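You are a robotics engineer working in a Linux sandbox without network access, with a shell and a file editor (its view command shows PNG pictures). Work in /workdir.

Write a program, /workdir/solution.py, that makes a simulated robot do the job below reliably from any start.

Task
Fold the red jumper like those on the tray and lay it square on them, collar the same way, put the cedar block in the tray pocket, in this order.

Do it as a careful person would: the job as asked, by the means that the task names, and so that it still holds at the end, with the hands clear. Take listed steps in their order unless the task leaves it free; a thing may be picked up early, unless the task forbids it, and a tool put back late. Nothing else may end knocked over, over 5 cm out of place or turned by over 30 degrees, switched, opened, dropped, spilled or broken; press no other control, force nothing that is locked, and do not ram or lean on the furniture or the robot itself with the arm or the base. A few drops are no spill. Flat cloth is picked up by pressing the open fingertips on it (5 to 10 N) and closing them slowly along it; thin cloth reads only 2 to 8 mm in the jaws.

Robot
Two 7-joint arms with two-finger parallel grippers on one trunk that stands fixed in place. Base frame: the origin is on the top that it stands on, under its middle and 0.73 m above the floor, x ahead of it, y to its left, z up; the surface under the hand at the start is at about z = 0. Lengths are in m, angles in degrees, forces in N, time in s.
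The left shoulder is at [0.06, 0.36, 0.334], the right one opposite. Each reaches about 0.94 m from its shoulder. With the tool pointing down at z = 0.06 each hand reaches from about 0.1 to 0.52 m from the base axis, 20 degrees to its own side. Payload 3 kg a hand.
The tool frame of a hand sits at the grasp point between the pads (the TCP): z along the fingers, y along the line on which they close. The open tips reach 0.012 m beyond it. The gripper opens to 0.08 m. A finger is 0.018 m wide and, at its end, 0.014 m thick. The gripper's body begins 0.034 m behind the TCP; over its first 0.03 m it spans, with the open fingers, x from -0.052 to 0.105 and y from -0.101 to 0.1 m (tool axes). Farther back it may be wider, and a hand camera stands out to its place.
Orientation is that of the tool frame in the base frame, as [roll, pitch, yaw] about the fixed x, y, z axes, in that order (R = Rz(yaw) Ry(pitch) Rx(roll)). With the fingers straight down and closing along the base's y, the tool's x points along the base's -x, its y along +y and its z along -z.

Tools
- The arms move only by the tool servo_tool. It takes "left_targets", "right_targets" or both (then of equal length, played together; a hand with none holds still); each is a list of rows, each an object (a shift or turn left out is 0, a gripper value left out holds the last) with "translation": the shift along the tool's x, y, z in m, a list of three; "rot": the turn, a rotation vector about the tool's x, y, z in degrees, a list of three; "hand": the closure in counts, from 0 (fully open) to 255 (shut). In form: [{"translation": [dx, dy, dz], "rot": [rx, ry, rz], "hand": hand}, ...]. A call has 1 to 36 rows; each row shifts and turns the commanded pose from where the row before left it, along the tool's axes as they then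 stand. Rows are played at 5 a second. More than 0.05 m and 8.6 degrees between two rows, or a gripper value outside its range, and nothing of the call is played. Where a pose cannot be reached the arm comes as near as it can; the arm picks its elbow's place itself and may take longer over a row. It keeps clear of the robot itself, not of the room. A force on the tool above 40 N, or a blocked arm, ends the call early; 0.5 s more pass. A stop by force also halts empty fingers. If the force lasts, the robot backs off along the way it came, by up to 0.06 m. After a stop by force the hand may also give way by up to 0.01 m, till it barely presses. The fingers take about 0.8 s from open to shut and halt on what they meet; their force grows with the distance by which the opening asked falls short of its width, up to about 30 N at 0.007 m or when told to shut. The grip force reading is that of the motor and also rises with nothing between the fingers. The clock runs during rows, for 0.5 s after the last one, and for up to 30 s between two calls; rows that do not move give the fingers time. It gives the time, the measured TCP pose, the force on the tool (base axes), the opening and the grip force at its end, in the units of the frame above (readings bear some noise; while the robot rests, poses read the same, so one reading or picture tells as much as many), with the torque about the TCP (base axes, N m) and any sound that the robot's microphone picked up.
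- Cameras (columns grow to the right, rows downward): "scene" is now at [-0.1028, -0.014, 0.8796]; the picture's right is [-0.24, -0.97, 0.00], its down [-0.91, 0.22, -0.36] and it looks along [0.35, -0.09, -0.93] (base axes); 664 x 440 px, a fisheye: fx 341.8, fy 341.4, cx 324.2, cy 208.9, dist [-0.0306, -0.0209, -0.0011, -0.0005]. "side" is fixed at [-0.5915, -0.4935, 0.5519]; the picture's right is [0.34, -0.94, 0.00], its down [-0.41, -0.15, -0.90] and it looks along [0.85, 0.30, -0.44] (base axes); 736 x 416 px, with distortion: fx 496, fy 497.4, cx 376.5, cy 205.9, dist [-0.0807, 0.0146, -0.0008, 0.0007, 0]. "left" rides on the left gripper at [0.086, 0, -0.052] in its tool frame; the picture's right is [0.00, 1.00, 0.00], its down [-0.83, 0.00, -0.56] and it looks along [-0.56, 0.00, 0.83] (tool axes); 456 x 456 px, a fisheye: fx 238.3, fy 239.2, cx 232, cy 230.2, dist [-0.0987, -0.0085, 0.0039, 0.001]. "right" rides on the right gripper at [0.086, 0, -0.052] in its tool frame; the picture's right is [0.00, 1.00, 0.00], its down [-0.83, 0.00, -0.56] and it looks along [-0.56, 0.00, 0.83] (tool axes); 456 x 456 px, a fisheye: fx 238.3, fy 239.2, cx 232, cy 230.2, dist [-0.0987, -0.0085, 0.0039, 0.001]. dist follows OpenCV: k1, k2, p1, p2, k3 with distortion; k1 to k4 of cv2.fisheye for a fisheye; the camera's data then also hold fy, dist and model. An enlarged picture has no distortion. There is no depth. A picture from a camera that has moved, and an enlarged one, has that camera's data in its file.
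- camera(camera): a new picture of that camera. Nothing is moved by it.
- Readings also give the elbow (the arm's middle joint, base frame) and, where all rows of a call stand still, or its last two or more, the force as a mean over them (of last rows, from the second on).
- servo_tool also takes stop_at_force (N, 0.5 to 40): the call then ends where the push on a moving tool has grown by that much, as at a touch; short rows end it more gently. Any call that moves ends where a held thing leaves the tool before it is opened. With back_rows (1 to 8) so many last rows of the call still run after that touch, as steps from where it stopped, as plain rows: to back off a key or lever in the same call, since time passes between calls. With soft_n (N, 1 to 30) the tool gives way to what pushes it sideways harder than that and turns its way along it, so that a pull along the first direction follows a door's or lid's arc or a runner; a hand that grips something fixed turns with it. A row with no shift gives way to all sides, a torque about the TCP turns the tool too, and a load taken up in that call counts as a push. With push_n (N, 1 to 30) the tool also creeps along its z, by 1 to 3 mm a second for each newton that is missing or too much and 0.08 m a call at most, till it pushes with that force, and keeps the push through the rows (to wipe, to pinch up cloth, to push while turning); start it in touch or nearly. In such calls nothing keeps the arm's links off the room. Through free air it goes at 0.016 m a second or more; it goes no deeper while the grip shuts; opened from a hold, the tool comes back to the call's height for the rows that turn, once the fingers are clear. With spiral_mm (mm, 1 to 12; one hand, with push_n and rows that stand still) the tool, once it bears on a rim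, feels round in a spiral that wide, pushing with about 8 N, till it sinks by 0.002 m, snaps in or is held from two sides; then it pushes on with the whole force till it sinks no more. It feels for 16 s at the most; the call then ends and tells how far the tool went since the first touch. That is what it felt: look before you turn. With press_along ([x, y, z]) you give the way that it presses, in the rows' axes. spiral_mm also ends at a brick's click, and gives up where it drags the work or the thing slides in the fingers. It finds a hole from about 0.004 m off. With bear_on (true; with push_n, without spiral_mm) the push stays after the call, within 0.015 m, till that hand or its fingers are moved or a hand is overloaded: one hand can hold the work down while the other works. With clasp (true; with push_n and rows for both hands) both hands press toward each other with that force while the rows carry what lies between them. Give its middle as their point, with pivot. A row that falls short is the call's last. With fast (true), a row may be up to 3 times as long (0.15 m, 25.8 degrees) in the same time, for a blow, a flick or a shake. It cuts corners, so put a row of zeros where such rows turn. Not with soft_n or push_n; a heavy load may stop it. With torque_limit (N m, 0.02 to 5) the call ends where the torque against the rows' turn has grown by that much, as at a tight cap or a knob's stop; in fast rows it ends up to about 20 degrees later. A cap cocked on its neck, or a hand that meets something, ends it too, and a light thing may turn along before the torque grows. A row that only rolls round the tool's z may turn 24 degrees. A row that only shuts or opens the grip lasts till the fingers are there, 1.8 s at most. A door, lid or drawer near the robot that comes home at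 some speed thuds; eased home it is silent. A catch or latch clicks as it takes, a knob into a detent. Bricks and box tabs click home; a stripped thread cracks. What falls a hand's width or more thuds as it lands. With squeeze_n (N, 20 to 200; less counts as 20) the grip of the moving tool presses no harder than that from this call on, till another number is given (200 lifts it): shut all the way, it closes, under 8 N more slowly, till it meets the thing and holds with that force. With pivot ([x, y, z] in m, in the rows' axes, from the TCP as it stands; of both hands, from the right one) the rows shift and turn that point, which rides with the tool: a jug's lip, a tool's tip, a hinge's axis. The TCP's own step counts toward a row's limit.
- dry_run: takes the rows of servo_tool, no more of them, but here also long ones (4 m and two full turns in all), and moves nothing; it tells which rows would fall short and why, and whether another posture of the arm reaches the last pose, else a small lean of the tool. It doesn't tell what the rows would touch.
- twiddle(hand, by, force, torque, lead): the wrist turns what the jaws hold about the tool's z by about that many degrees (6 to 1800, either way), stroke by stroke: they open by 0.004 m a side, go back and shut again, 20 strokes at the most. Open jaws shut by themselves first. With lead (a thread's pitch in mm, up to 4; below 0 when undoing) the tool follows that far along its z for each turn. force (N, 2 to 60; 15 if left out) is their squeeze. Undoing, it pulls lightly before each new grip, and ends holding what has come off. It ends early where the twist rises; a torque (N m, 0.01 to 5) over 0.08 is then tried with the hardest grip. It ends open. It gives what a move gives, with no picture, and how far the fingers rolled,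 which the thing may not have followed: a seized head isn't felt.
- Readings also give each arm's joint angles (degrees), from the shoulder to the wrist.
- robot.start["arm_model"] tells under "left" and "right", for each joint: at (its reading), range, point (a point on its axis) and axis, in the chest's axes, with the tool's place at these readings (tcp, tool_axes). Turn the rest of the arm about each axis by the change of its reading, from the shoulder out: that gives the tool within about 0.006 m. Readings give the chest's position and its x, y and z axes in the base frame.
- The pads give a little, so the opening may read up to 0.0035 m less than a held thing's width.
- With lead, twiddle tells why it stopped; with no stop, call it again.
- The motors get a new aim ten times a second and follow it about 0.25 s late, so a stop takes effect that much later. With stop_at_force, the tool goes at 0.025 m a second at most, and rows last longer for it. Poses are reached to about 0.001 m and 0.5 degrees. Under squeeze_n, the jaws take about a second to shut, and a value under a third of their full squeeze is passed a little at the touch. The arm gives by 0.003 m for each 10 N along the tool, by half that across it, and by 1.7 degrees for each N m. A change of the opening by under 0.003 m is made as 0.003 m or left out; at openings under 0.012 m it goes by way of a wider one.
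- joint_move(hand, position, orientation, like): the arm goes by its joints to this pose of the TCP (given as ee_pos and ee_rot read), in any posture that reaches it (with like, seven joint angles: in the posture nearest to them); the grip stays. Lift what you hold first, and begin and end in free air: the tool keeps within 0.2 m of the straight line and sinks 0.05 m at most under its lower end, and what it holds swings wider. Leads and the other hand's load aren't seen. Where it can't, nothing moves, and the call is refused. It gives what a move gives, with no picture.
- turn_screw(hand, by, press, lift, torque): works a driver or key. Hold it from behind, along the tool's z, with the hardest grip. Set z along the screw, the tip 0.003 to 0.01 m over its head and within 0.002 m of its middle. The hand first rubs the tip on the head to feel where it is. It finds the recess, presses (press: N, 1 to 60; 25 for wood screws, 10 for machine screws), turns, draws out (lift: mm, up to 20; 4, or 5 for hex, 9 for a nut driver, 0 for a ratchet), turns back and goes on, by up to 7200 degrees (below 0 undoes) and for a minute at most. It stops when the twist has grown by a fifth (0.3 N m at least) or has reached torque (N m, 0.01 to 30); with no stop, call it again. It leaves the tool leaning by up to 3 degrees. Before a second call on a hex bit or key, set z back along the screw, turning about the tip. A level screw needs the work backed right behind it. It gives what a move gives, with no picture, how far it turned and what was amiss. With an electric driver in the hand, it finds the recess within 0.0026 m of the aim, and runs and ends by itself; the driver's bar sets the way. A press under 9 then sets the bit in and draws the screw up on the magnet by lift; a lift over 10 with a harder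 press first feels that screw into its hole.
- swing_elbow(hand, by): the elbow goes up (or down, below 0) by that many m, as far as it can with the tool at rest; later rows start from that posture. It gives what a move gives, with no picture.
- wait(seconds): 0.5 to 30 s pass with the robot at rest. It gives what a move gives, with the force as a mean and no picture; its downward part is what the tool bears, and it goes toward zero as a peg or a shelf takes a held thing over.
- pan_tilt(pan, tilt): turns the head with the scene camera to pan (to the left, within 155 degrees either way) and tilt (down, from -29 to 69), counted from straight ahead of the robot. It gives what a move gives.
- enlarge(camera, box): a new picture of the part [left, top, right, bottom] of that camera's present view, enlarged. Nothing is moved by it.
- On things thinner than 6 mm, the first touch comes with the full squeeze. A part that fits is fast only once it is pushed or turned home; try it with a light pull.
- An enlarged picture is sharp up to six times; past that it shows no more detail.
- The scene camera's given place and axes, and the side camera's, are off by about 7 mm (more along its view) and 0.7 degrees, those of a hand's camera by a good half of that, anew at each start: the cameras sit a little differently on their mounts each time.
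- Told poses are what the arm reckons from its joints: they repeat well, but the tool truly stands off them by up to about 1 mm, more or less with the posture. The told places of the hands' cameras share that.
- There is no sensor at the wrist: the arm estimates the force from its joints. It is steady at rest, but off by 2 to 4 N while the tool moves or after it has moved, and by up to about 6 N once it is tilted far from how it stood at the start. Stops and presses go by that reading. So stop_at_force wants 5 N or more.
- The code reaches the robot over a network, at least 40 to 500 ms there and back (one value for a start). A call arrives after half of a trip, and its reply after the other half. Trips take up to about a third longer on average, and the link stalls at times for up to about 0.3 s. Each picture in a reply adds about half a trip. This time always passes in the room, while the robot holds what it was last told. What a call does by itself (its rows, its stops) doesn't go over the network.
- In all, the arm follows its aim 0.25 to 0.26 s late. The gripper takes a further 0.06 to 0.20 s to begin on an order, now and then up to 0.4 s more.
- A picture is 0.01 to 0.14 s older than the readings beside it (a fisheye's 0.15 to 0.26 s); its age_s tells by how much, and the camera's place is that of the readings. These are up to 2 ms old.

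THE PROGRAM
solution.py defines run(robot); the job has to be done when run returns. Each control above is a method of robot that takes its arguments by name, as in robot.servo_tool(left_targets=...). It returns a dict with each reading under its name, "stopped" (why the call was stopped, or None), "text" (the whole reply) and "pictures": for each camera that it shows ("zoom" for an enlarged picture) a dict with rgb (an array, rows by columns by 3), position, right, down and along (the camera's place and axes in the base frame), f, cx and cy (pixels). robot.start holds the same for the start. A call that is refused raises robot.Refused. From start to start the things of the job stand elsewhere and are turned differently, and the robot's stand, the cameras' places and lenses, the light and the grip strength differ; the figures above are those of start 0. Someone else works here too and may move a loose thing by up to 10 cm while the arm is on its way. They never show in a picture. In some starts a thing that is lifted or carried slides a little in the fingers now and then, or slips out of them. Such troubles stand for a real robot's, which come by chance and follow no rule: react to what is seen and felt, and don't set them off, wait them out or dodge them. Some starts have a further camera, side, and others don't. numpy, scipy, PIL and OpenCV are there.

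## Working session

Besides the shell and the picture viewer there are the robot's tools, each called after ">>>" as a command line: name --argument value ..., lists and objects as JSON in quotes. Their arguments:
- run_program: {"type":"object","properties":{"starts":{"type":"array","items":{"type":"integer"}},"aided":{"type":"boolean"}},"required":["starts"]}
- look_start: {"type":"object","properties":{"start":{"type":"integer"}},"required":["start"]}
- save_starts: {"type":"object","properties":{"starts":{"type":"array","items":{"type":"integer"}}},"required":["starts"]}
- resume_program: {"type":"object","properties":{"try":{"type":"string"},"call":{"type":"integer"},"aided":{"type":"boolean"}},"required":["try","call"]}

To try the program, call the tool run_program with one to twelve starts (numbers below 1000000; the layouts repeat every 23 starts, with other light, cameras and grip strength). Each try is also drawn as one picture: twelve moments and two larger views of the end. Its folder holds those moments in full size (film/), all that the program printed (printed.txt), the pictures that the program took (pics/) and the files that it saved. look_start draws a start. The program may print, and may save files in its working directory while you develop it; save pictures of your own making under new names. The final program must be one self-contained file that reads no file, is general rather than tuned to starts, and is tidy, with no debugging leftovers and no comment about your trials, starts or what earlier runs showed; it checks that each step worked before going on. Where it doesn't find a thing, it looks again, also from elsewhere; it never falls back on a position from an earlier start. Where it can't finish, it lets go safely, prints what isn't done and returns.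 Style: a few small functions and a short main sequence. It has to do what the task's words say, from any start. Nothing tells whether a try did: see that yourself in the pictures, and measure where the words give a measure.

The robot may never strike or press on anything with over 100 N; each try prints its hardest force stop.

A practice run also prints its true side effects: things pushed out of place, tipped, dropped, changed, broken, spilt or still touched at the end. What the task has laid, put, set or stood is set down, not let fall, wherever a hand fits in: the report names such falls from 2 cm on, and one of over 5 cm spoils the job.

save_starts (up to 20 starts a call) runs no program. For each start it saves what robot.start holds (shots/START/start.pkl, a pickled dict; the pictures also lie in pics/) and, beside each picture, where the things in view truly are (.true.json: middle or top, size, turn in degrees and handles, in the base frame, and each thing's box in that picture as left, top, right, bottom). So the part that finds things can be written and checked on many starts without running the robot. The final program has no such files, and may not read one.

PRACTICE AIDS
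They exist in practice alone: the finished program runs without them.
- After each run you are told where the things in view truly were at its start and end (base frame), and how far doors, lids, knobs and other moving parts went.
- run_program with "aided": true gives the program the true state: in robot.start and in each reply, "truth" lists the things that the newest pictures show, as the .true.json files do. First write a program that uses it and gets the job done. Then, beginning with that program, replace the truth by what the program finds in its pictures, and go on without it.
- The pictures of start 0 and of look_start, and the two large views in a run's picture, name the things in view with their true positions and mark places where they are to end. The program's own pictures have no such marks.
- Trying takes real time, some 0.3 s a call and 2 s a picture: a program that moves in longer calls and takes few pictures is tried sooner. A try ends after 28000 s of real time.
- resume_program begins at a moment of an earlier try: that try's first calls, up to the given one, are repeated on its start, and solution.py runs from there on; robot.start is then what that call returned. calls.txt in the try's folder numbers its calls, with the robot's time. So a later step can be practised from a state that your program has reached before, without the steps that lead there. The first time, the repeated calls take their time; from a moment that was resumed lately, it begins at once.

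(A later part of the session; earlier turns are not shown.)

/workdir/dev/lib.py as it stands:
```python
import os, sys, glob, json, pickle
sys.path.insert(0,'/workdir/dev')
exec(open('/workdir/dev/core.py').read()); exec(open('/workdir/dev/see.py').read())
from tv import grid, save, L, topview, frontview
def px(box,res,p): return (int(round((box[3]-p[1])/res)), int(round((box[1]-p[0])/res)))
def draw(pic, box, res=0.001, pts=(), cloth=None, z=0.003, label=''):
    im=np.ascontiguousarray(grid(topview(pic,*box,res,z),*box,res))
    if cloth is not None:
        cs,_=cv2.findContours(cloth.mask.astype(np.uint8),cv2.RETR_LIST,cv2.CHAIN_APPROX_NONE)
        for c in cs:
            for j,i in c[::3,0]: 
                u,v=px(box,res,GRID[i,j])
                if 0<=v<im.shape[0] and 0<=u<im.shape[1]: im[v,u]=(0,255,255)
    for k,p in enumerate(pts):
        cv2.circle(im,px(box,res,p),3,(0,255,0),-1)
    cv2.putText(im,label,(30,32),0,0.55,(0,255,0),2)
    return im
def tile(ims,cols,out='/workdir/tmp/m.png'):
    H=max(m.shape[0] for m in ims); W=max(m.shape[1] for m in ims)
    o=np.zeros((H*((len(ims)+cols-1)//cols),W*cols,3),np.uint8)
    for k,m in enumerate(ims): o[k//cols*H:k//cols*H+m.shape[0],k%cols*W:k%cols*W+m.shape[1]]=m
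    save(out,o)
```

>>> run_program --starts '[23,73,33,82,39,20,67,29,81,42,100,61]' --aided true

```text
start 23: the program ran to its end; ended at 310 s after 163 calls; force stops 1, the hardest at 40 N; side effects: none; picture: runs/032_start23/film.png
truly, at the start (base frame, m): red jumper middle [0.144, -0.689, 0.023], its own corners (two of the hem, then the upper outer ends) [[0.121, -0.622, 0.003], [0.22, -0.787, 0.003], [0.138, -0.76, 0.035], [0.118, -0.665, 0.001]], the middle of its top edge [0.207, -0.698, 0.004], 19% lying open; cedar block middle [0.006, -0.122, 0.011], turned 39.0 degrees; tray pocket top [0.372, -0.019, 0.006], turned -111.0 degrees; knitwear tray middle [0.259, 0.025, 0.015], turned -111.0 degrees; folded grey jumper middle [0.203, 0.041, 0.044], turned -110.0 degrees; folded cream jumper middle [0.208, 0.046, 0.019], turned -113.0 degrees
truly, at the end (base frame, m): red jumper middle [0.203, 0.034, 0.069], its own corners (two of the hem, then the upper outer ends) [[0.243, -0.034, 0.059], [0.313, 0.066, 0.069], [0.228, -0.064, 0.058], [0.263, 0.079, 0.065]], the middle of its top edge [0.28, 0.011, 0.071], 26% lying open; cedar block middle [0.381, 0.224, 0.011], turned -55.0 degrees; tray pocket top [0.372, -0.019, 0.006], turned -111.0 degrees; folded grey jumper middle [0.203, 0.041, 0.044], turned -110.0 degrees; folded cream jumper middle [0.208, 0.046, 0.019], turned -113.0 degrees; knitwear tray middle [0.259, 0.025, 0.015], turned -111.0 degrees

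start 73: the program ran to its end; ended at 265 s after 127 calls; force stops 0; side effects: none; picture: runs/032_start73/film.png
truly, at the start (base frame, m): red jumper middle [0.197, -0.608, 0.023], its own corners (two of the hem, then the upper outer ends) [[0.158, -0.55, 0.003], [0.297, -0.683, 0.003], [0.21, -0.679, 0.035], [0.167, -0.592, 0.001]], the middle of its top edge [0.26, -0.601, 0.004], 19% lying open; cedar block middle [0.0, -0.117, 0.011], turned -96.0 degrees; tray pocket top [0.391, 0.06, 0.006], turned -89.0 degrees; knitwear tray middle [0.27, 0.057, 0.015], turned -89.0 degrees; folded grey jumper middle [0.212, 0.05, 0.044], turned -87.0 degrees
truly, at the end (base frame, m): red jumper middle [0.447, -0.388, 0.014], its own corners (two of the hem, then the upper outer ends) [[0.37, -0.44, 0.026], [0.375, -0.314, 0.016], [0.393, -0.448, 0.029], [0.415, -0.333, 0.009]], the middle of its top edge [0.354, -0.377, 0.002], 26% lying open; cedar block middle [0.381, 0.299, 0.011], turned -145.0 degrees; tray pocket top [0.391, 0.06, 0.006], turned -89.0 degrees; knitwear tray middle [0.27, 0.057, 0.015], turned -89.0 degrees; folded grey jumper middle [0.212, 0.05, 0.044], turned -87.0 degrees; folded cream jumper middle [0.217, 0.058, 0.019], turned -90.0 degrees
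Not done: a hand fell short

start 33: the program ran to its end; ended at 317 s after 136 calls; force stops 3, the hardest at 50 N; side effects: none; picture: runs/032_start33/film.png
truly, at the start (base frame, m): red jumper middle [0.112, -0.597, 0.023], its own corners (two of the hem, then the upper outer ends) [[0.058, -0.552, 0.003], [0.228, -0.642, 0.003], [0.143, -0.661, 0.035], [0.078, -0.59, 0.001]], the middle of its top edge [0.17, -0.572, 0.004], 19% lying open; cedar block middle [0.033, -0.135, 0.011], turned 132.0 degrees; tray pocket top [0.365, 0.146, 0.006], turned -64.0 degrees
truly, at the end (base frame, m): red jumper middle [0.389, -0.412, 0.023], its own corners (two of the hem, then the upper outer ends) [[0.325, -0.44, 0.052], [0.382, -0.297, 0.001], [0.346, -0.464, 0.054], [0.339, -0.392, 0.033]], the middle of its top edge [0.3, -0.453, 0.004], 19% lying open; cedar block middle [0.378, 0.352, 0.011], turned -26.0 degrees; tray pocket top [0.365, 0.146, 0.006], turned -64.0 degrees
Not done: a hand fell short

start 82: the program ran to its end; ended at 309 s after 151 calls; force stops 1, the hardest at 40 N; side effects: none; picture: runs/032_start82/film.png
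truly, at the start (base frame, m): red jumper middle [0.056, -0.617, 0.023], its own corners (two of the hem, then the upper outer ends) [[0.022, -0.556, 0.003], [0.148, -0.701, 0.003], [0.062, -0.689, 0.035], [0.026, -0.599, 0.001]], the middle of its top edge [0.119, -0.615, 0.004], 19% lying open; cedar block middle [0.006, -0.107, 0.011], turned -84.0 degrees; tray pocket top [0.384, -0.019, 0.006], turned -83.0 degrees; knitwear tray middle [0.263, -0.033, 0.015], turned -83.0 degrees; folded grey jumper middle [0.206, -0.046, 0.044], turned -82.0 degrees; folded cream jumper middle [0.209, -0.03, 0.019], turned -84.0 degrees
truly, at the end (base frame, m): red jumper middle [0.208, -0.05, 0.069], its own corners (two of the hem, then the upper outer ends) [[0.287, -0.119, 0.064], [0.291, 0.007, 0.062], [0.278, -0.117, 0.059], [0.238, 0.006, 0.067]], the middle of its top edge [0.291, -0.036, 0.066], 25% lying open; cedar block middle [0.381, 0.214, 0.011], turned -143.0 degrees; tray pocket top [0.384, -0.019, 0.006], turned -83.0 degrees; folded grey jumper middle [0.206, -0.046, 0.044], turned -82.0 degrees; folded cream jumper middle [0.209, -0.03, 0.019], turned -84.0 degrees; knitwear tray middle [0.263, -0.033, 0.015], turned -83.0 degrees

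start 39: the program ran to its end; ended at 307 s after 154 calls; force stops 0; side effects: none; picture: runs/032_start39/film.png
truly, at the start (base frame, m): red jumper middle [0.064, -0.64, 0.023], its own corners (two of the hem, then the upper outer ends) [[0.052, -0.571, 0.003], [0.123, -0.749, 0.003], [0.046, -0.71, 0.035], [0.042, -0.613, 0.001]], the middle of its top edge [0.124, -0.659, 0.004], 18% lying open; cedar block middle [-0.004, -0.185, 0.011], turned 127.0 degrees; tray pocket top [0.388, -0.046, 0.006], turned -78.0 degrees
truly, at the end (base frame, m): red jumper middle [0.209, -0.086, 0.07], its own corners (two of the hem, then the upper outer ends) [[0.286, -0.153, 0.064], [0.273, 0.002, 0.064], [0.285, -0.144, 0.058], [0.245, -0.027, 0.067]], the middle of its top edge [0.289, -0.067, 0.065], 24% lying open; cedar block middle [0.372, 0.19, 0.011], turned 27.0 degrees; tray pocket top [0.388, -0.046, 0.006], turned -78.0 degrees; folded grey jumper middle [0.214, -0.089, 0.044], turned -77.0 degrees; folded cream jumper middle [0.215, -0.068, 0.019], turned -79.0 degrees; knitwear tray middle [0.269, -0.071, 0.015], turned -78.0 degrees

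start 20: the program ran to its end; ended at 324 s after 149 calls; force stops 1, the hardest at 40 N; side effects: none; picture: runs/032_start20/film.png
truly, at the start (base frame, m): red jumper middle [0.176, -0.58, 0.023], its own corners (two of the hem, then the upper outer ends) [[0.139, -0.521, 0.003], [0.274, -0.658, 0.003], [0.187, -0.651, 0.035], [0.146, -0.563, 0.001]], the middle of its top edge [0.24, -0.575, 0.004], 19% lying open; cedar block middle [0.015, -0.164, 0.011], turned -42.0 degrees; tray pocket top [0.367, 0.058, 0.006], turned -105.0 degrees; knitwear tray middle [0.249, 0.088, 0.015], turned -105.0 degrees
truly, at the end (base frame, m): red jumper middle [0.189, 0.098, 0.07], its own corners (two of the hem, then the upper outer ends) [[0.232, 0.016, 0.067], [0.278, 0.127, 0.063], [0.239, 0.036, 0.058], [0.245, 0.133, 0.067]], the middle of its top edge [0.263, 0.063, 0.064], 23% lying open; cedar block middle [0.38, 0.29, 0.011], turned 179.0 degrees; tray pocket top [0.367, 0.058, 0.006], turned -105.0 degrees; folded grey jumper middle [0.192, 0.098, 0.044], turned -104.0 degrees; folded cream jumper middle [0.198, 0.104, 0.019], turned -106.0 degrees; knitwear tray middle [0.249, 0.088, 0.015], turned -105.0 degrees

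start 67: the program ran to its end; ended at 516 s after 205 calls; force stops 0; side effects: cedar was dropped, not set down; cedar block was let fall 10 cm into its place; picture: runs/032_start67/film.png
truly, at the start (base frame, m): red jumper middle [0.085, -0.594, 0.023], its own corners (two of the hem, then the upper outer ends) [[0.048, -0.535, 0.003], [0.183, -0.672, 0.003], [0.096, -0.665, 0.035], [0.055, -0.577, 0.001]], the middle of its top edge [0.149, -0.589, 0.004], 19% lying open; cedar block middle [-0.004, -0.186, 0.011], turned -44.0 degrees; tray pocket top [0.377, 0.033, 0.006], turned -77.0 degrees; knitwear tray middle [0.259, 0.005, 0.015], turned -77.0 degrees; folded grey jumper middle [0.204, -0.013, 0.044], turned -76.0 degrees; folded cream jumper middle [0.205, 0.008, 0.019], turned -78.0 degrees
truly, at the end (base frame, m): red jumper middle [0.207, -0.012, 0.074], its own corners (two of the hem, then the upper outer ends) [[0.254, -0.066, 0.083], [0.223, 0.042, 0.097], [0.277, -0.079, 0.058], [0.239, 0.044, 0.072]], the middle of its top edge [0.186, -0.026, 0.096], 18% lying open; cedar block middle [0.381, 0.275, 0.011], turned -118.0 degrees; tray pocket top [0.377, 0.033, 0.006], turned -77.0 degrees; folded grey jumper middle [0.204, -0.013, 0.044], turned -76.0 degrees; folded cream jumper middle [0.205, 0.008, 0.019], turned -78.0 degrees; knitwear tray middle [0.259, 0.005, 0.015], turned -77.0 degrees

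start 29: the program ran to its end; ended at 289 s after 145 calls; force stops 0; side effects: none; picture: runs/032_start29/film.png
truly, at the start (base frame, m): red jumper middle [0.278, 0.681, 0.023], its own corners (two of the hem, then the upper outer ends) [[0.302, 0.615, 0.003], [0.199, 0.777, 0.003], [0.282, 0.752, 0.035], [0.304, 0.658, 0.001]], the middle of its top edge [0.215, 0.688, 0.004], 19% lying open; cedar block middle [0.404, 0.185, 0.011], turned 87.0 degrees; tray pocket top [0.151, -0.033, 0.006], turned 86.0 degrees; folded grey jumper middle [0.33, -0.039, 0.044], turned 88.0 degrees; folded cream jumper middle [0.321, -0.046, 0.019], turned 85.0 degrees; knitwear tray middle [0.272, -0.041, 0.015], turned 86.0 degrees
truly, at the end (base frame, m): red jumper middle [0.337, -0.044, 0.07], its own corners (two of the hem, then the upper outer ends) [[0.267, 0.037, 0.065], [0.26, -0.125, 0.066], [0.281, 0.04, 0.058], [0.289, -0.1, 0.068]], the middle of its top edge [0.31, -0.041, 0.079], 25% lying open; cedar block middle [0.38, -0.286, 0.011], turned 146.0 degrees; tray pocket top [0.151, -0.033, 0.006], turned 86.0 degrees; folded grey jumper middle [0.33, -0.039, 0.044], turned 88.0 degrees; folded cream jumper middle [0.321, -0.046, 0.019], turned 85.0 degrees; knitwear tray middle [0.272, -0.041, 0.015], turned 86.0 degrees

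start 81: the program ran to its end; ended at 294 s after 138 calls; force stops 1, the hardest at 40 N; side effects: none; picture: runs/032_start81/film.png
truly, at the start (base frame, m): red jumper middle [0.232, 0.577, 0.023], its own corners (two of the hem, then the upper outer ends) [[0.287, 0.534, 0.003], [0.114, 0.618, 0.003], [0.198, 0.64, 0.035], [0.266, 0.572, 0.001]], the middle of its top edge [0.174, 0.551, 0.004], 19% lying open; cedar block middle [0.37, 0.164, 0.011], turned 79.0 degrees; tray pocket top [0.134, -0.065, 0.006], turned 85.0 degrees; folded grey jumper middle [0.313, -0.076, 0.044], turned 86.0 degrees; folded cream jumper middle [0.304, -0.083, 0.019], turned 83.0 degrees
truly, at the end (base frame, m): red jumper middle [0.303, -0.078, 0.069], its own corners (two of the hem, then the upper outer ends) [[0.269, 0.024, 0.076], [0.207, -0.147, 0.06], [0.259, 0.02, 0.058], [0.248, -0.15, 0.062]], the middle of its top edge [0.237, -0.061, 0.071], 25% lying open; cedar block middle [0.374, -0.324, 0.011], turned 150.0 degrees; tray pocket top [0.134, -0.065, 0.006], turned 85.0 degrees; folded grey jumper middle [0.313, -0.076, 0.044], turned 86.0 degrees; folded cream jumper middle [0.304, -0.083, 0.019], turned 83.0 degrees; knitwear tray middle [0.255, -0.076, 0.015], turned 85.0 degrees

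start 42: the program ran to its end; ended at 324 s after 165 calls; force stops 0; side effects: none; picture: runs/032_start42/film.png
truly, at the start (base frame, m): red jumper middle [0.216, 0.577, 0.023], its own corners (two of the hem, then the upper outer ends) [[0.257, 0.52, 0.003], [0.114, 0.649, 0.003], [0.201, 0.647, 0.035], [0.248, 0.563, 0.001]], the middle of its top edge [0.153, 0.567, 0.004], 19% lying open; cedar block middle [0.376, 0.154, 0.011], turned 99.0 degrees; tray pocket top [0.111, -0.036, 0.006], turned 87.0 degrees; folded grey jumper middle [0.29, -0.041, 0.044], turned 88.0 degrees; folded cream jumper middle [0.282, -0.048, 0.019], turned 85.0 degrees
truly, at the end (base frame, m): red jumper middle [0.302, -0.035, 0.07], its own corners (two of the hem, then the upper outer ends) [[0.218, 0.024, 0.082], [0.207, -0.113, 0.07], [0.225, 0.037, 0.064], [0.294, -0.135, 0.056]], the middle of its top edge [0.311, -0.008, 0.076], 24% lying open; cedar block middle [0.373, -0.285, 0.011], turned 154.0 degrees; tray pocket top [0.111, -0.036, 0.006], turned 87.0 degrees; folded grey jumper middle [0.29, -0.041, 0.044], turned 88.0 degrees; folded cream jumper middle [0.282, -0.049, 0.019], turned 85.0 degrees; knitwear tray middle [0.232, -0.043, 0.015], turned 87.0 degrees

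start 100: the program ran to its end; ended at 302 s after 139 calls; force stops 0; side effects: none; picture: runs/032_start100/film.png
truly, at the start (base frame, m): red jumper middle [0.257, 0.582, 0.023], its own corners (two of the hem, then the upper outer ends) [[0.291, 0.521, 0.003], [0.166, 0.667, 0.003], [0.251, 0.654, 0.035], [0.287, 0.564, 0.001]], the middle of its top edge [0.194, 0.581, 0.004], 19% lying open; cedar block middle [0.339, 0.055, 0.011], turned 35.0 degrees; tray pocket top [0.112, -0.125, 0.006], turned 88.0 degrees; folded grey jumper middle [0.291, -0.126, 0.044], turned 89.0 degrees; folded cream jumper middle [0.284, -0.133, 0.019], turned 87.0 degrees
truly, at the end (base frame, m): red jumper middle [0.334, 0.124, 0.02], its own corners (two of the hem, then the upper outer ends) [[0.33, 0.203, 0.031], [0.289, 0.03, 0.006], [0.337, 0.214, 0.049], [0.385, 0.051, 0.018]], the middle of its top edge [0.432, 0.175, -0.001], 24% lying open; cedar block middle [0.356, -0.35, 0.011], turned -34.0 degrees; tray pocket top [0.112, -0.125, 0.006], turned 88.0 degrees; folded grey jumper middle [0.29, -0.126, 0.044], turned 89.0 degrees; folded cream jumper middle [0.283, -0.134, 0.019], turned 87.0 degrees; knitwear tray middle [0.233, -0.129, 0.015], turned 88.0 degrees
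Not done: a hand fell short

start 61: the program ran to its end; ended at 310 s after 137 calls; force stops 0; side effects: none; picture: runs/032_start61/film.png
truly, at the start (base frame, m): red jumper middle [0.232, 0.616, 0.023], its own corners (two of the hem, then the upper outer ends) [[0.242, 0.547, 0.003], [0.173, 0.726, 0.003], [0.25, 0.685, 0.035], [0.253, 0.589, 0.001]], the middle of its top edge [0.171, 0.636, 0.004], 19% lying open; cedar block middle [0.373, 0.129, 0.011], turned -94.0 degrees; tray pocket top [0.139, -0.088, 0.006], turned 100.0 degrees; folded grey jumper middle [0.315, -0.053, 0.044], turned 101.0 degrees; folded cream jumper middle [0.313, -0.072, 0.019], turned 98.0 degrees; knitwear tray middle [0.258, -0.068, 0.015], turned 100.0 degrees
truly, at the end (base frame, m): red jumper middle [0.325, -0.062, 0.073], its own corners (two of the hem, then the upper outer ends) [[0.258, -0.029, 0.091], [0.265, -0.148, 0.069], [0.247, -0.022, 0.058], [0.293, -0.096, 0.067]], the middle of its top edge [0.319, -0.053, 0.092], 19% lying open; cedar block middle [0.374, -0.278, 0.011], turned -34.0 degrees; tray pocket top [0.139, -0.088, 0.006], turned 100.0 degrees; folded grey jumper middle [0.315, -0.053, 0.044], turned 101.0 degrees; folded cream jumper middle [0.313, -0.072, 0.019], turned 98.0 degrees; knitwear tray middle [0.258, -0.068, 0.015], turned 100.0 degrees
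```

```bash
cd /workdir; for s in 20 23 33 39 67 73 82 29 42 61 81 100; do echo "== $s"; grep -E "^(Tlay|hem|package|FINAL|MISSED|tips|SHORT)|Trouble:" runs/032_start$s/log.txt | cut -c1-230; done; M=0.62 python3 dev/raw.py 032 two 400 4; cp tmp/m.png tmp/m1.png; python3 dev/raw.py 032 finalzoom 330 6
```

```text
== 20
Tlay [0.511 0.39 ] turn 1.208 lengths [0.215 0.214] hem 0.261 creases 0.025 neck [-0.01   0.141]
hem [0.538 0.387] turn 1.842 lengths [0.179 0.176] hem 0.26 creases 0.028 neck [-0.005  0.173] caps [ 0.156  0.128 -0.166  0.117]
package 0.177 [-0.106  0.09 ] 0.196 ends [-0.107  0.089] [-0.105  0.087] v [-0.     0.177] height 0.057
tips [ 0.057  0.134 -0.061  0.132] aside 0.006 half 0.063
FINAL size [0.191 0.179] pile [0.18  0.188] off [-0.007  0.004  0.009  0.   ] fill 0.96 truth [ 0.085 -0.077  0.086  0.08  -0.084  0.101 -0.097 -0.061] 0.104 0.072
FINAL size [0.191 0.18 ] pile [0.18  0.188] off [-0.007  0.004  0.009  0.001] fill 0.967 truth [ 0.086 -0.078  0.088  0.084 -0.079  0.107 -0.097 -0.061] 0.098 0.07
== 23
Tlay [0.486 0.385] turn 4.305 lengths [0.217 0.21 ] hem 0.257 creases 0.026 neck [-0.01   0.137]
hem [0.515 0.38 ] turn 2.909 lengths [0.174 0.171] hem 0.264 creases 0.026 neck [-0.009  0.171] caps [ 0.154  0.128 -0.167  0.112]
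package 0.17 [-0.109  0.103] 0.213 ends [-0.108  0.098] [-0.112  0.107] v [0.001 0.174] height 0.05
tips [ 0.062  0.127 -0.056  0.126] aside 0.006 half 0.063
FINAL size [0.205 0.178] pile [0.177 0.184] off [-0.008  0.02   0.012  0.006] fill 0.965 truth [ 0.098 -0.071  0.118  0.086 -0.083  0.102 -0.09  -0.071] 0.094 0.069
FINAL size [0.205 0.179] pile [0.177 0.184] off [-0.008  0.02   0.011  0.006] fill 0.964 truth [ 0.099 -0.071  0.118  0.086 -0.084  0.101 -0.09  -0.071] 0.091 0.069
== 33
Tlay [0.473 0.378] turn 0.968 lengths [0.206 0.202] hem 0.255 creases 0.028 neck [0.003 0.145]
hem [0.5   0.378] turn -0.004 lengths [0.176 0.17 ] hem 0.256 creases 0.023 neck [0.    0.179] caps [ 0.159  0.131 -0.159  0.129]
package 0.168 [-0.098  0.112] 0.21 ends [-0.098  0.106] [-0.094  0.116] v [-0.    0.17] height 0.053
SHORT 0.04
tips [ 0.072  0.127 -0.033  0.123] aside 0.012 half 0.056
SHORT 0.143
<run_path>.Trouble: a hand fell short
SHORT 0.028
SHORT 0.215
<run_path>.Trouble: a hand fell short
== 39
Tlay [0.47  0.405] turn 2.668 lengths [0.211 0.209] hem 0.252 creases 0.036 neck [-0.013  0.133]
hem [0.511 0.408] turn 3.542 lengths [0.18  0.174] hem 0.263 creases 0.029 neck [-0.012  0.182] caps [ 0.149  0.134 -0.172  0.127]
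package 0.174 [-0.105  0.101] 0.207 ends [-0.106  0.098] [-0.104  0.102] v [0.001 0.175] height 0.051
tips [ 0.063  0.131 -0.056  0.132] aside 0.005 half 0.064
FINAL size [0.196 0.167] pile [0.177 0.184] off [-0.01   0.009  0.006 -0.011] fill 0.986 truth [-0.096 -0.067  0.099 -0.066  0.101  0.09  -0.099  0.083] 0.097 0.07
FINAL size [0.196 0.168] pile [0.177 0.184] off [-0.011  0.008  0.005 -0.011] fill 0.985 truth [-0.096 -0.067  0.099 -0.066  0.105  0.087 -0.099  0.083] 0.092 0.07
== 67
SHORT 0.211
<run_path>.Trouble: stopped in row 8 (right hand): the held thing left the tool; the commanded pose is now the measured one
<run_path>.Trouble: the fingers missed the block
SHORT 0.129
<run_path>.Trouble: the block didn't come down all the way
SHORT 0.62
Tlay [0.519 0.381] turn 2.572 lengths [0.212 0.209] hem 0.252 creases 0.034 neck [-0.002  0.143]
hem [0.545 0.377] turn 3.118 lengths [0.163 0.159] hem 0.264 creases 0.024 neck [0.006 0.171] caps [ 0.154  0.114 -0.152  0.115]
package 0.165 [-0.094  0.097] 0.19 ends [-0.092  0.091] [-0.088  0.096] v [-0.     0.167] height 0.054
tips [ 0.066  0.11  -0.054  0.109] aside 0.005 half 0.064
FINAL size [0.195 0.14 ] pile [0.176 0.183] off [-0.006  0.014  0.014 -0.029] fill 0.895 truth [-0.081 -0.054  0.075 -0.073  0.097  0.064 -0.089  0.04 ] 0.127 0.076
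FINAL size [0.19  0.152] pile [0.176 0.183] off [-0.005  0.01   0.016 -0.016] fill 0.87 truth [-0.081 -0.054  0.076 -0.073  0.086  0.088 -0.088  0.041] 0.119 0.074
== 73
Tlay [0.493 0.389] turn 3.045 lengths [0.214 0.21 ] hem 0.255 creases 0.024 neck [-0.006  0.136]
hem [0.52  0.392] turn 1.972 lengths [0.17  0.168] hem 0.262 creases 0.022 neck [-0.012  0.168] caps [ 0.151  0.128 -0.171  0.11 ]
package 0.169 [-0.105  0.099] 0.205 ends [-0.104  0.099] [-0.103  0.098] v [-0.001  0.171] height 0.05
SHORT 0.057
<run_path>.Trouble: a hand fell short
SHORT 0.121
<run_path>.Trouble: a hand fell short
== 82
Tlay [0.485 0.382] turn 3.618 lengths [0.218 0.214] hem 0.258 creases 0.025 neck [-0.007  0.136]
hem [0.519 0.381] turn 2.641 lengths [0.178 0.171] hem 0.261 creases 0.025 neck [-0.007  0.174] caps [ 0.154  0.13  -0.166  0.118]
package 0.172 [-0.103  0.101] 0.204 ends [-0.108  0.1  ] [-0.101  0.102] v [-0.003  0.173] height 0.055
tips [ 0.064  0.117 -0.053  0.117] aside 0.006 half 0.063
FINAL size [0.199 0.176] pile [0.179 0.186] off [-0.005  0.015  0.007 -0.003] fill 0.998 truth [-0.087 -0.072  0.101 -0.073  0.105  0.092 -0.08   0.096] 0.094 0.069
FINAL size [0.2   0.176] pile [0.179 0.186] off [-0.006  0.015  0.007 -0.003] fill 0.997 truth [-0.087 -0.072  0.101 -0.073  0.104  0.094 -0.081  0.096] 0.092 0.069
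== 29
<run_path>.Trouble: the block isn't where it was
Tlay [0.254 0.275] turn -2.004 lengths [0.206 0.206] hem 0.251 creases 0.029 neck [0.003 0.143]
hem [0.221 0.274] turn -1.007 lengths [0.176 0.174] hem 0.254 creases 0.025 neck [0.002 0.181] caps [ 0.163  0.133 -0.158  0.133]
package 0.171 [-0.094  0.11 ] 0.205 ends [-0.094  0.112] [-0.092  0.108] v [-0.001  0.172] height 0.045
tips [ 0.072  0.129 -0.047  0.128] aside 0.005 half 0.064
FINAL size [0.199 0.162] pile [0.176 0.179] off [-0.015  0.008  0.    -0.017] fill 0.923 truth [ 0.076 -0.086  0.102  0.054 -0.089  0.075 -0.101 -0.076] 0.113 0.071
FINAL size [0.197 0.166] pile [0.176 0.179] off [-0.013  0.008 -0.001 -0.014] fill 0.981 truth [ 0.084 -0.079  0.097  0.082 -0.091  0.077 -0.102 -0.076] 0.105 0.07
== 42
SHORT 0.083
<run_path>.Trouble: stopped in row 5 (left hand): the held thing left the tool; the commanded pose is now the measured one
<run_path>.Trouble: the block isn't where it was
Tlay [0.25  0.268] turn -1.875 lengths [0.208 0.206] hem 0.255 creases 0.028 neck [-0.001  0.147]
hem [0.222 0.257] turn 0.0 lengths [0.18  0.176] hem 0.262 creases 0.021 neck [0.004 0.181] caps [ 0.165  0.134 -0.153  0.13 ]
package 0.175 [-0.105  0.109] 0.214 ends [-0.107  0.111] [-0.105  0.108] v [0.    0.176] height 0.047
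tips [ 0.066  0.131 -0.054  0.133] aside 0.004 half 0.064
FINAL size [0.206 0.183] pile [0.176 0.18 ] off [-0.013  0.018 -0.014 -0.011] fill 0.831 truth [-0.076 -0.101  0.102 -0.069  0.078  0.08  -0.078  0.08 ] 0.112 0.072
FINAL size [0.207 0.183] pile [0.176 0.18 ] off [-0.013  0.017 -0.014 -0.011] fill 0.838 truth [-0.076 -0.101  0.109 -0.062  0.081  0.08  -0.078  0.08 ] 0.106 0.07
== 61
Tlay [0.269 0.262] turn -0.954 lengths [0.208 0.206] hem 0.254 creases 0.02 neck [0.    0.145]
hem [0.24  0.262] turn -1.913 lengths [0.176 0.18 ] hem 0.258 creases 0.025 neck [0.004 0.18 ] caps [ 0.163  0.13  -0.156  0.134]
package 0.176 [-0.09   0.087] 0.176 ends [-0.097  0.085] [-0.084  0.085] v [-0.007  0.177] height 0.052
tips [ 0.064  0.122 -0.058  0.122] aside 0.004 half 0.065
FINAL size [0.18  0.156] pile [0.178 0.18 ] off [-0.006 -0.004  0.002 -0.022] fill 0.852 truth [-0.095 -0.072  0.063 -0.067  0.076  0.057 -0.082  0.071] 0.129 0.076
FINAL size [0.179 0.157] pile [0.178 0.18 ] off [-0.006 -0.005  0.003 -0.02 ] fill 0.918 truth [-0.091 -0.076  0.065 -0.067  0.077  0.066 -0.081  0.074] 0.125 0.073
== 81
Tlay [0.255 0.237] turn -0.952 lengths [0.208 0.204] hem 0.252 creases 0.021 neck [0.001 0.149]
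hem [0.235 0.234] turn -0.953 lengths [0.177 0.17 ] hem 0.26 creases 0.022 neck [0.003 0.175] caps [ 0.164  0.125 -0.158  0.125]
package 0.17 [-0.107  0.108] 0.215 ends [-0.106  0.106] [-0.112  0.11 ] v [0.    0.172] height 0.05
tips [ 0.065  0.116 -0.054  0.117] aside 0.005 half 0.064
FINAL size [0.204 0.174] pile [0.175 0.179] off [-0.015  0.014  0.011  0.005] fill 0.868 truth [ 0.09  -0.079  0.101  0.057 -0.101  0.083 -0.102 -0.067] 0.118 0.071
FINAL size [0.207 0.175] pile [0.175 0.179] off [-0.015  0.016  0.011  0.007] fill 0.918 truth [ 0.09  -0.079  0.102  0.082 -0.103  0.084 -0.102 -0.067] 0.105 0.069
== 100
<run_path>.Trouble: the block isn't where it was
Tlay [0.195 0.198] turn -0.953 lengths [0.21  0.206] hem 0.254 creases 0.029 neck [0.002 0.15 ]
hem [0.166 0.196] turn 0.0 lengths [0.176 0.172] hem 0.256 creases 0.025 neck [0.001 0.183] caps [ 0.163  0.136 -0.158  0.131]
package 0.172 [-0.104  0.102] 0.206 ends [-0.102  0.096] [-0.102  0.104] v [0.002 0.174] height 0.047
tips [ 0.066  0.127 -0.058  0.127] aside 0.005 half 0.066
SHORT 0.086
<run_path>.Trouble: a hand fell short
<run_path>.Trouble: a hand fell short
12
18
```

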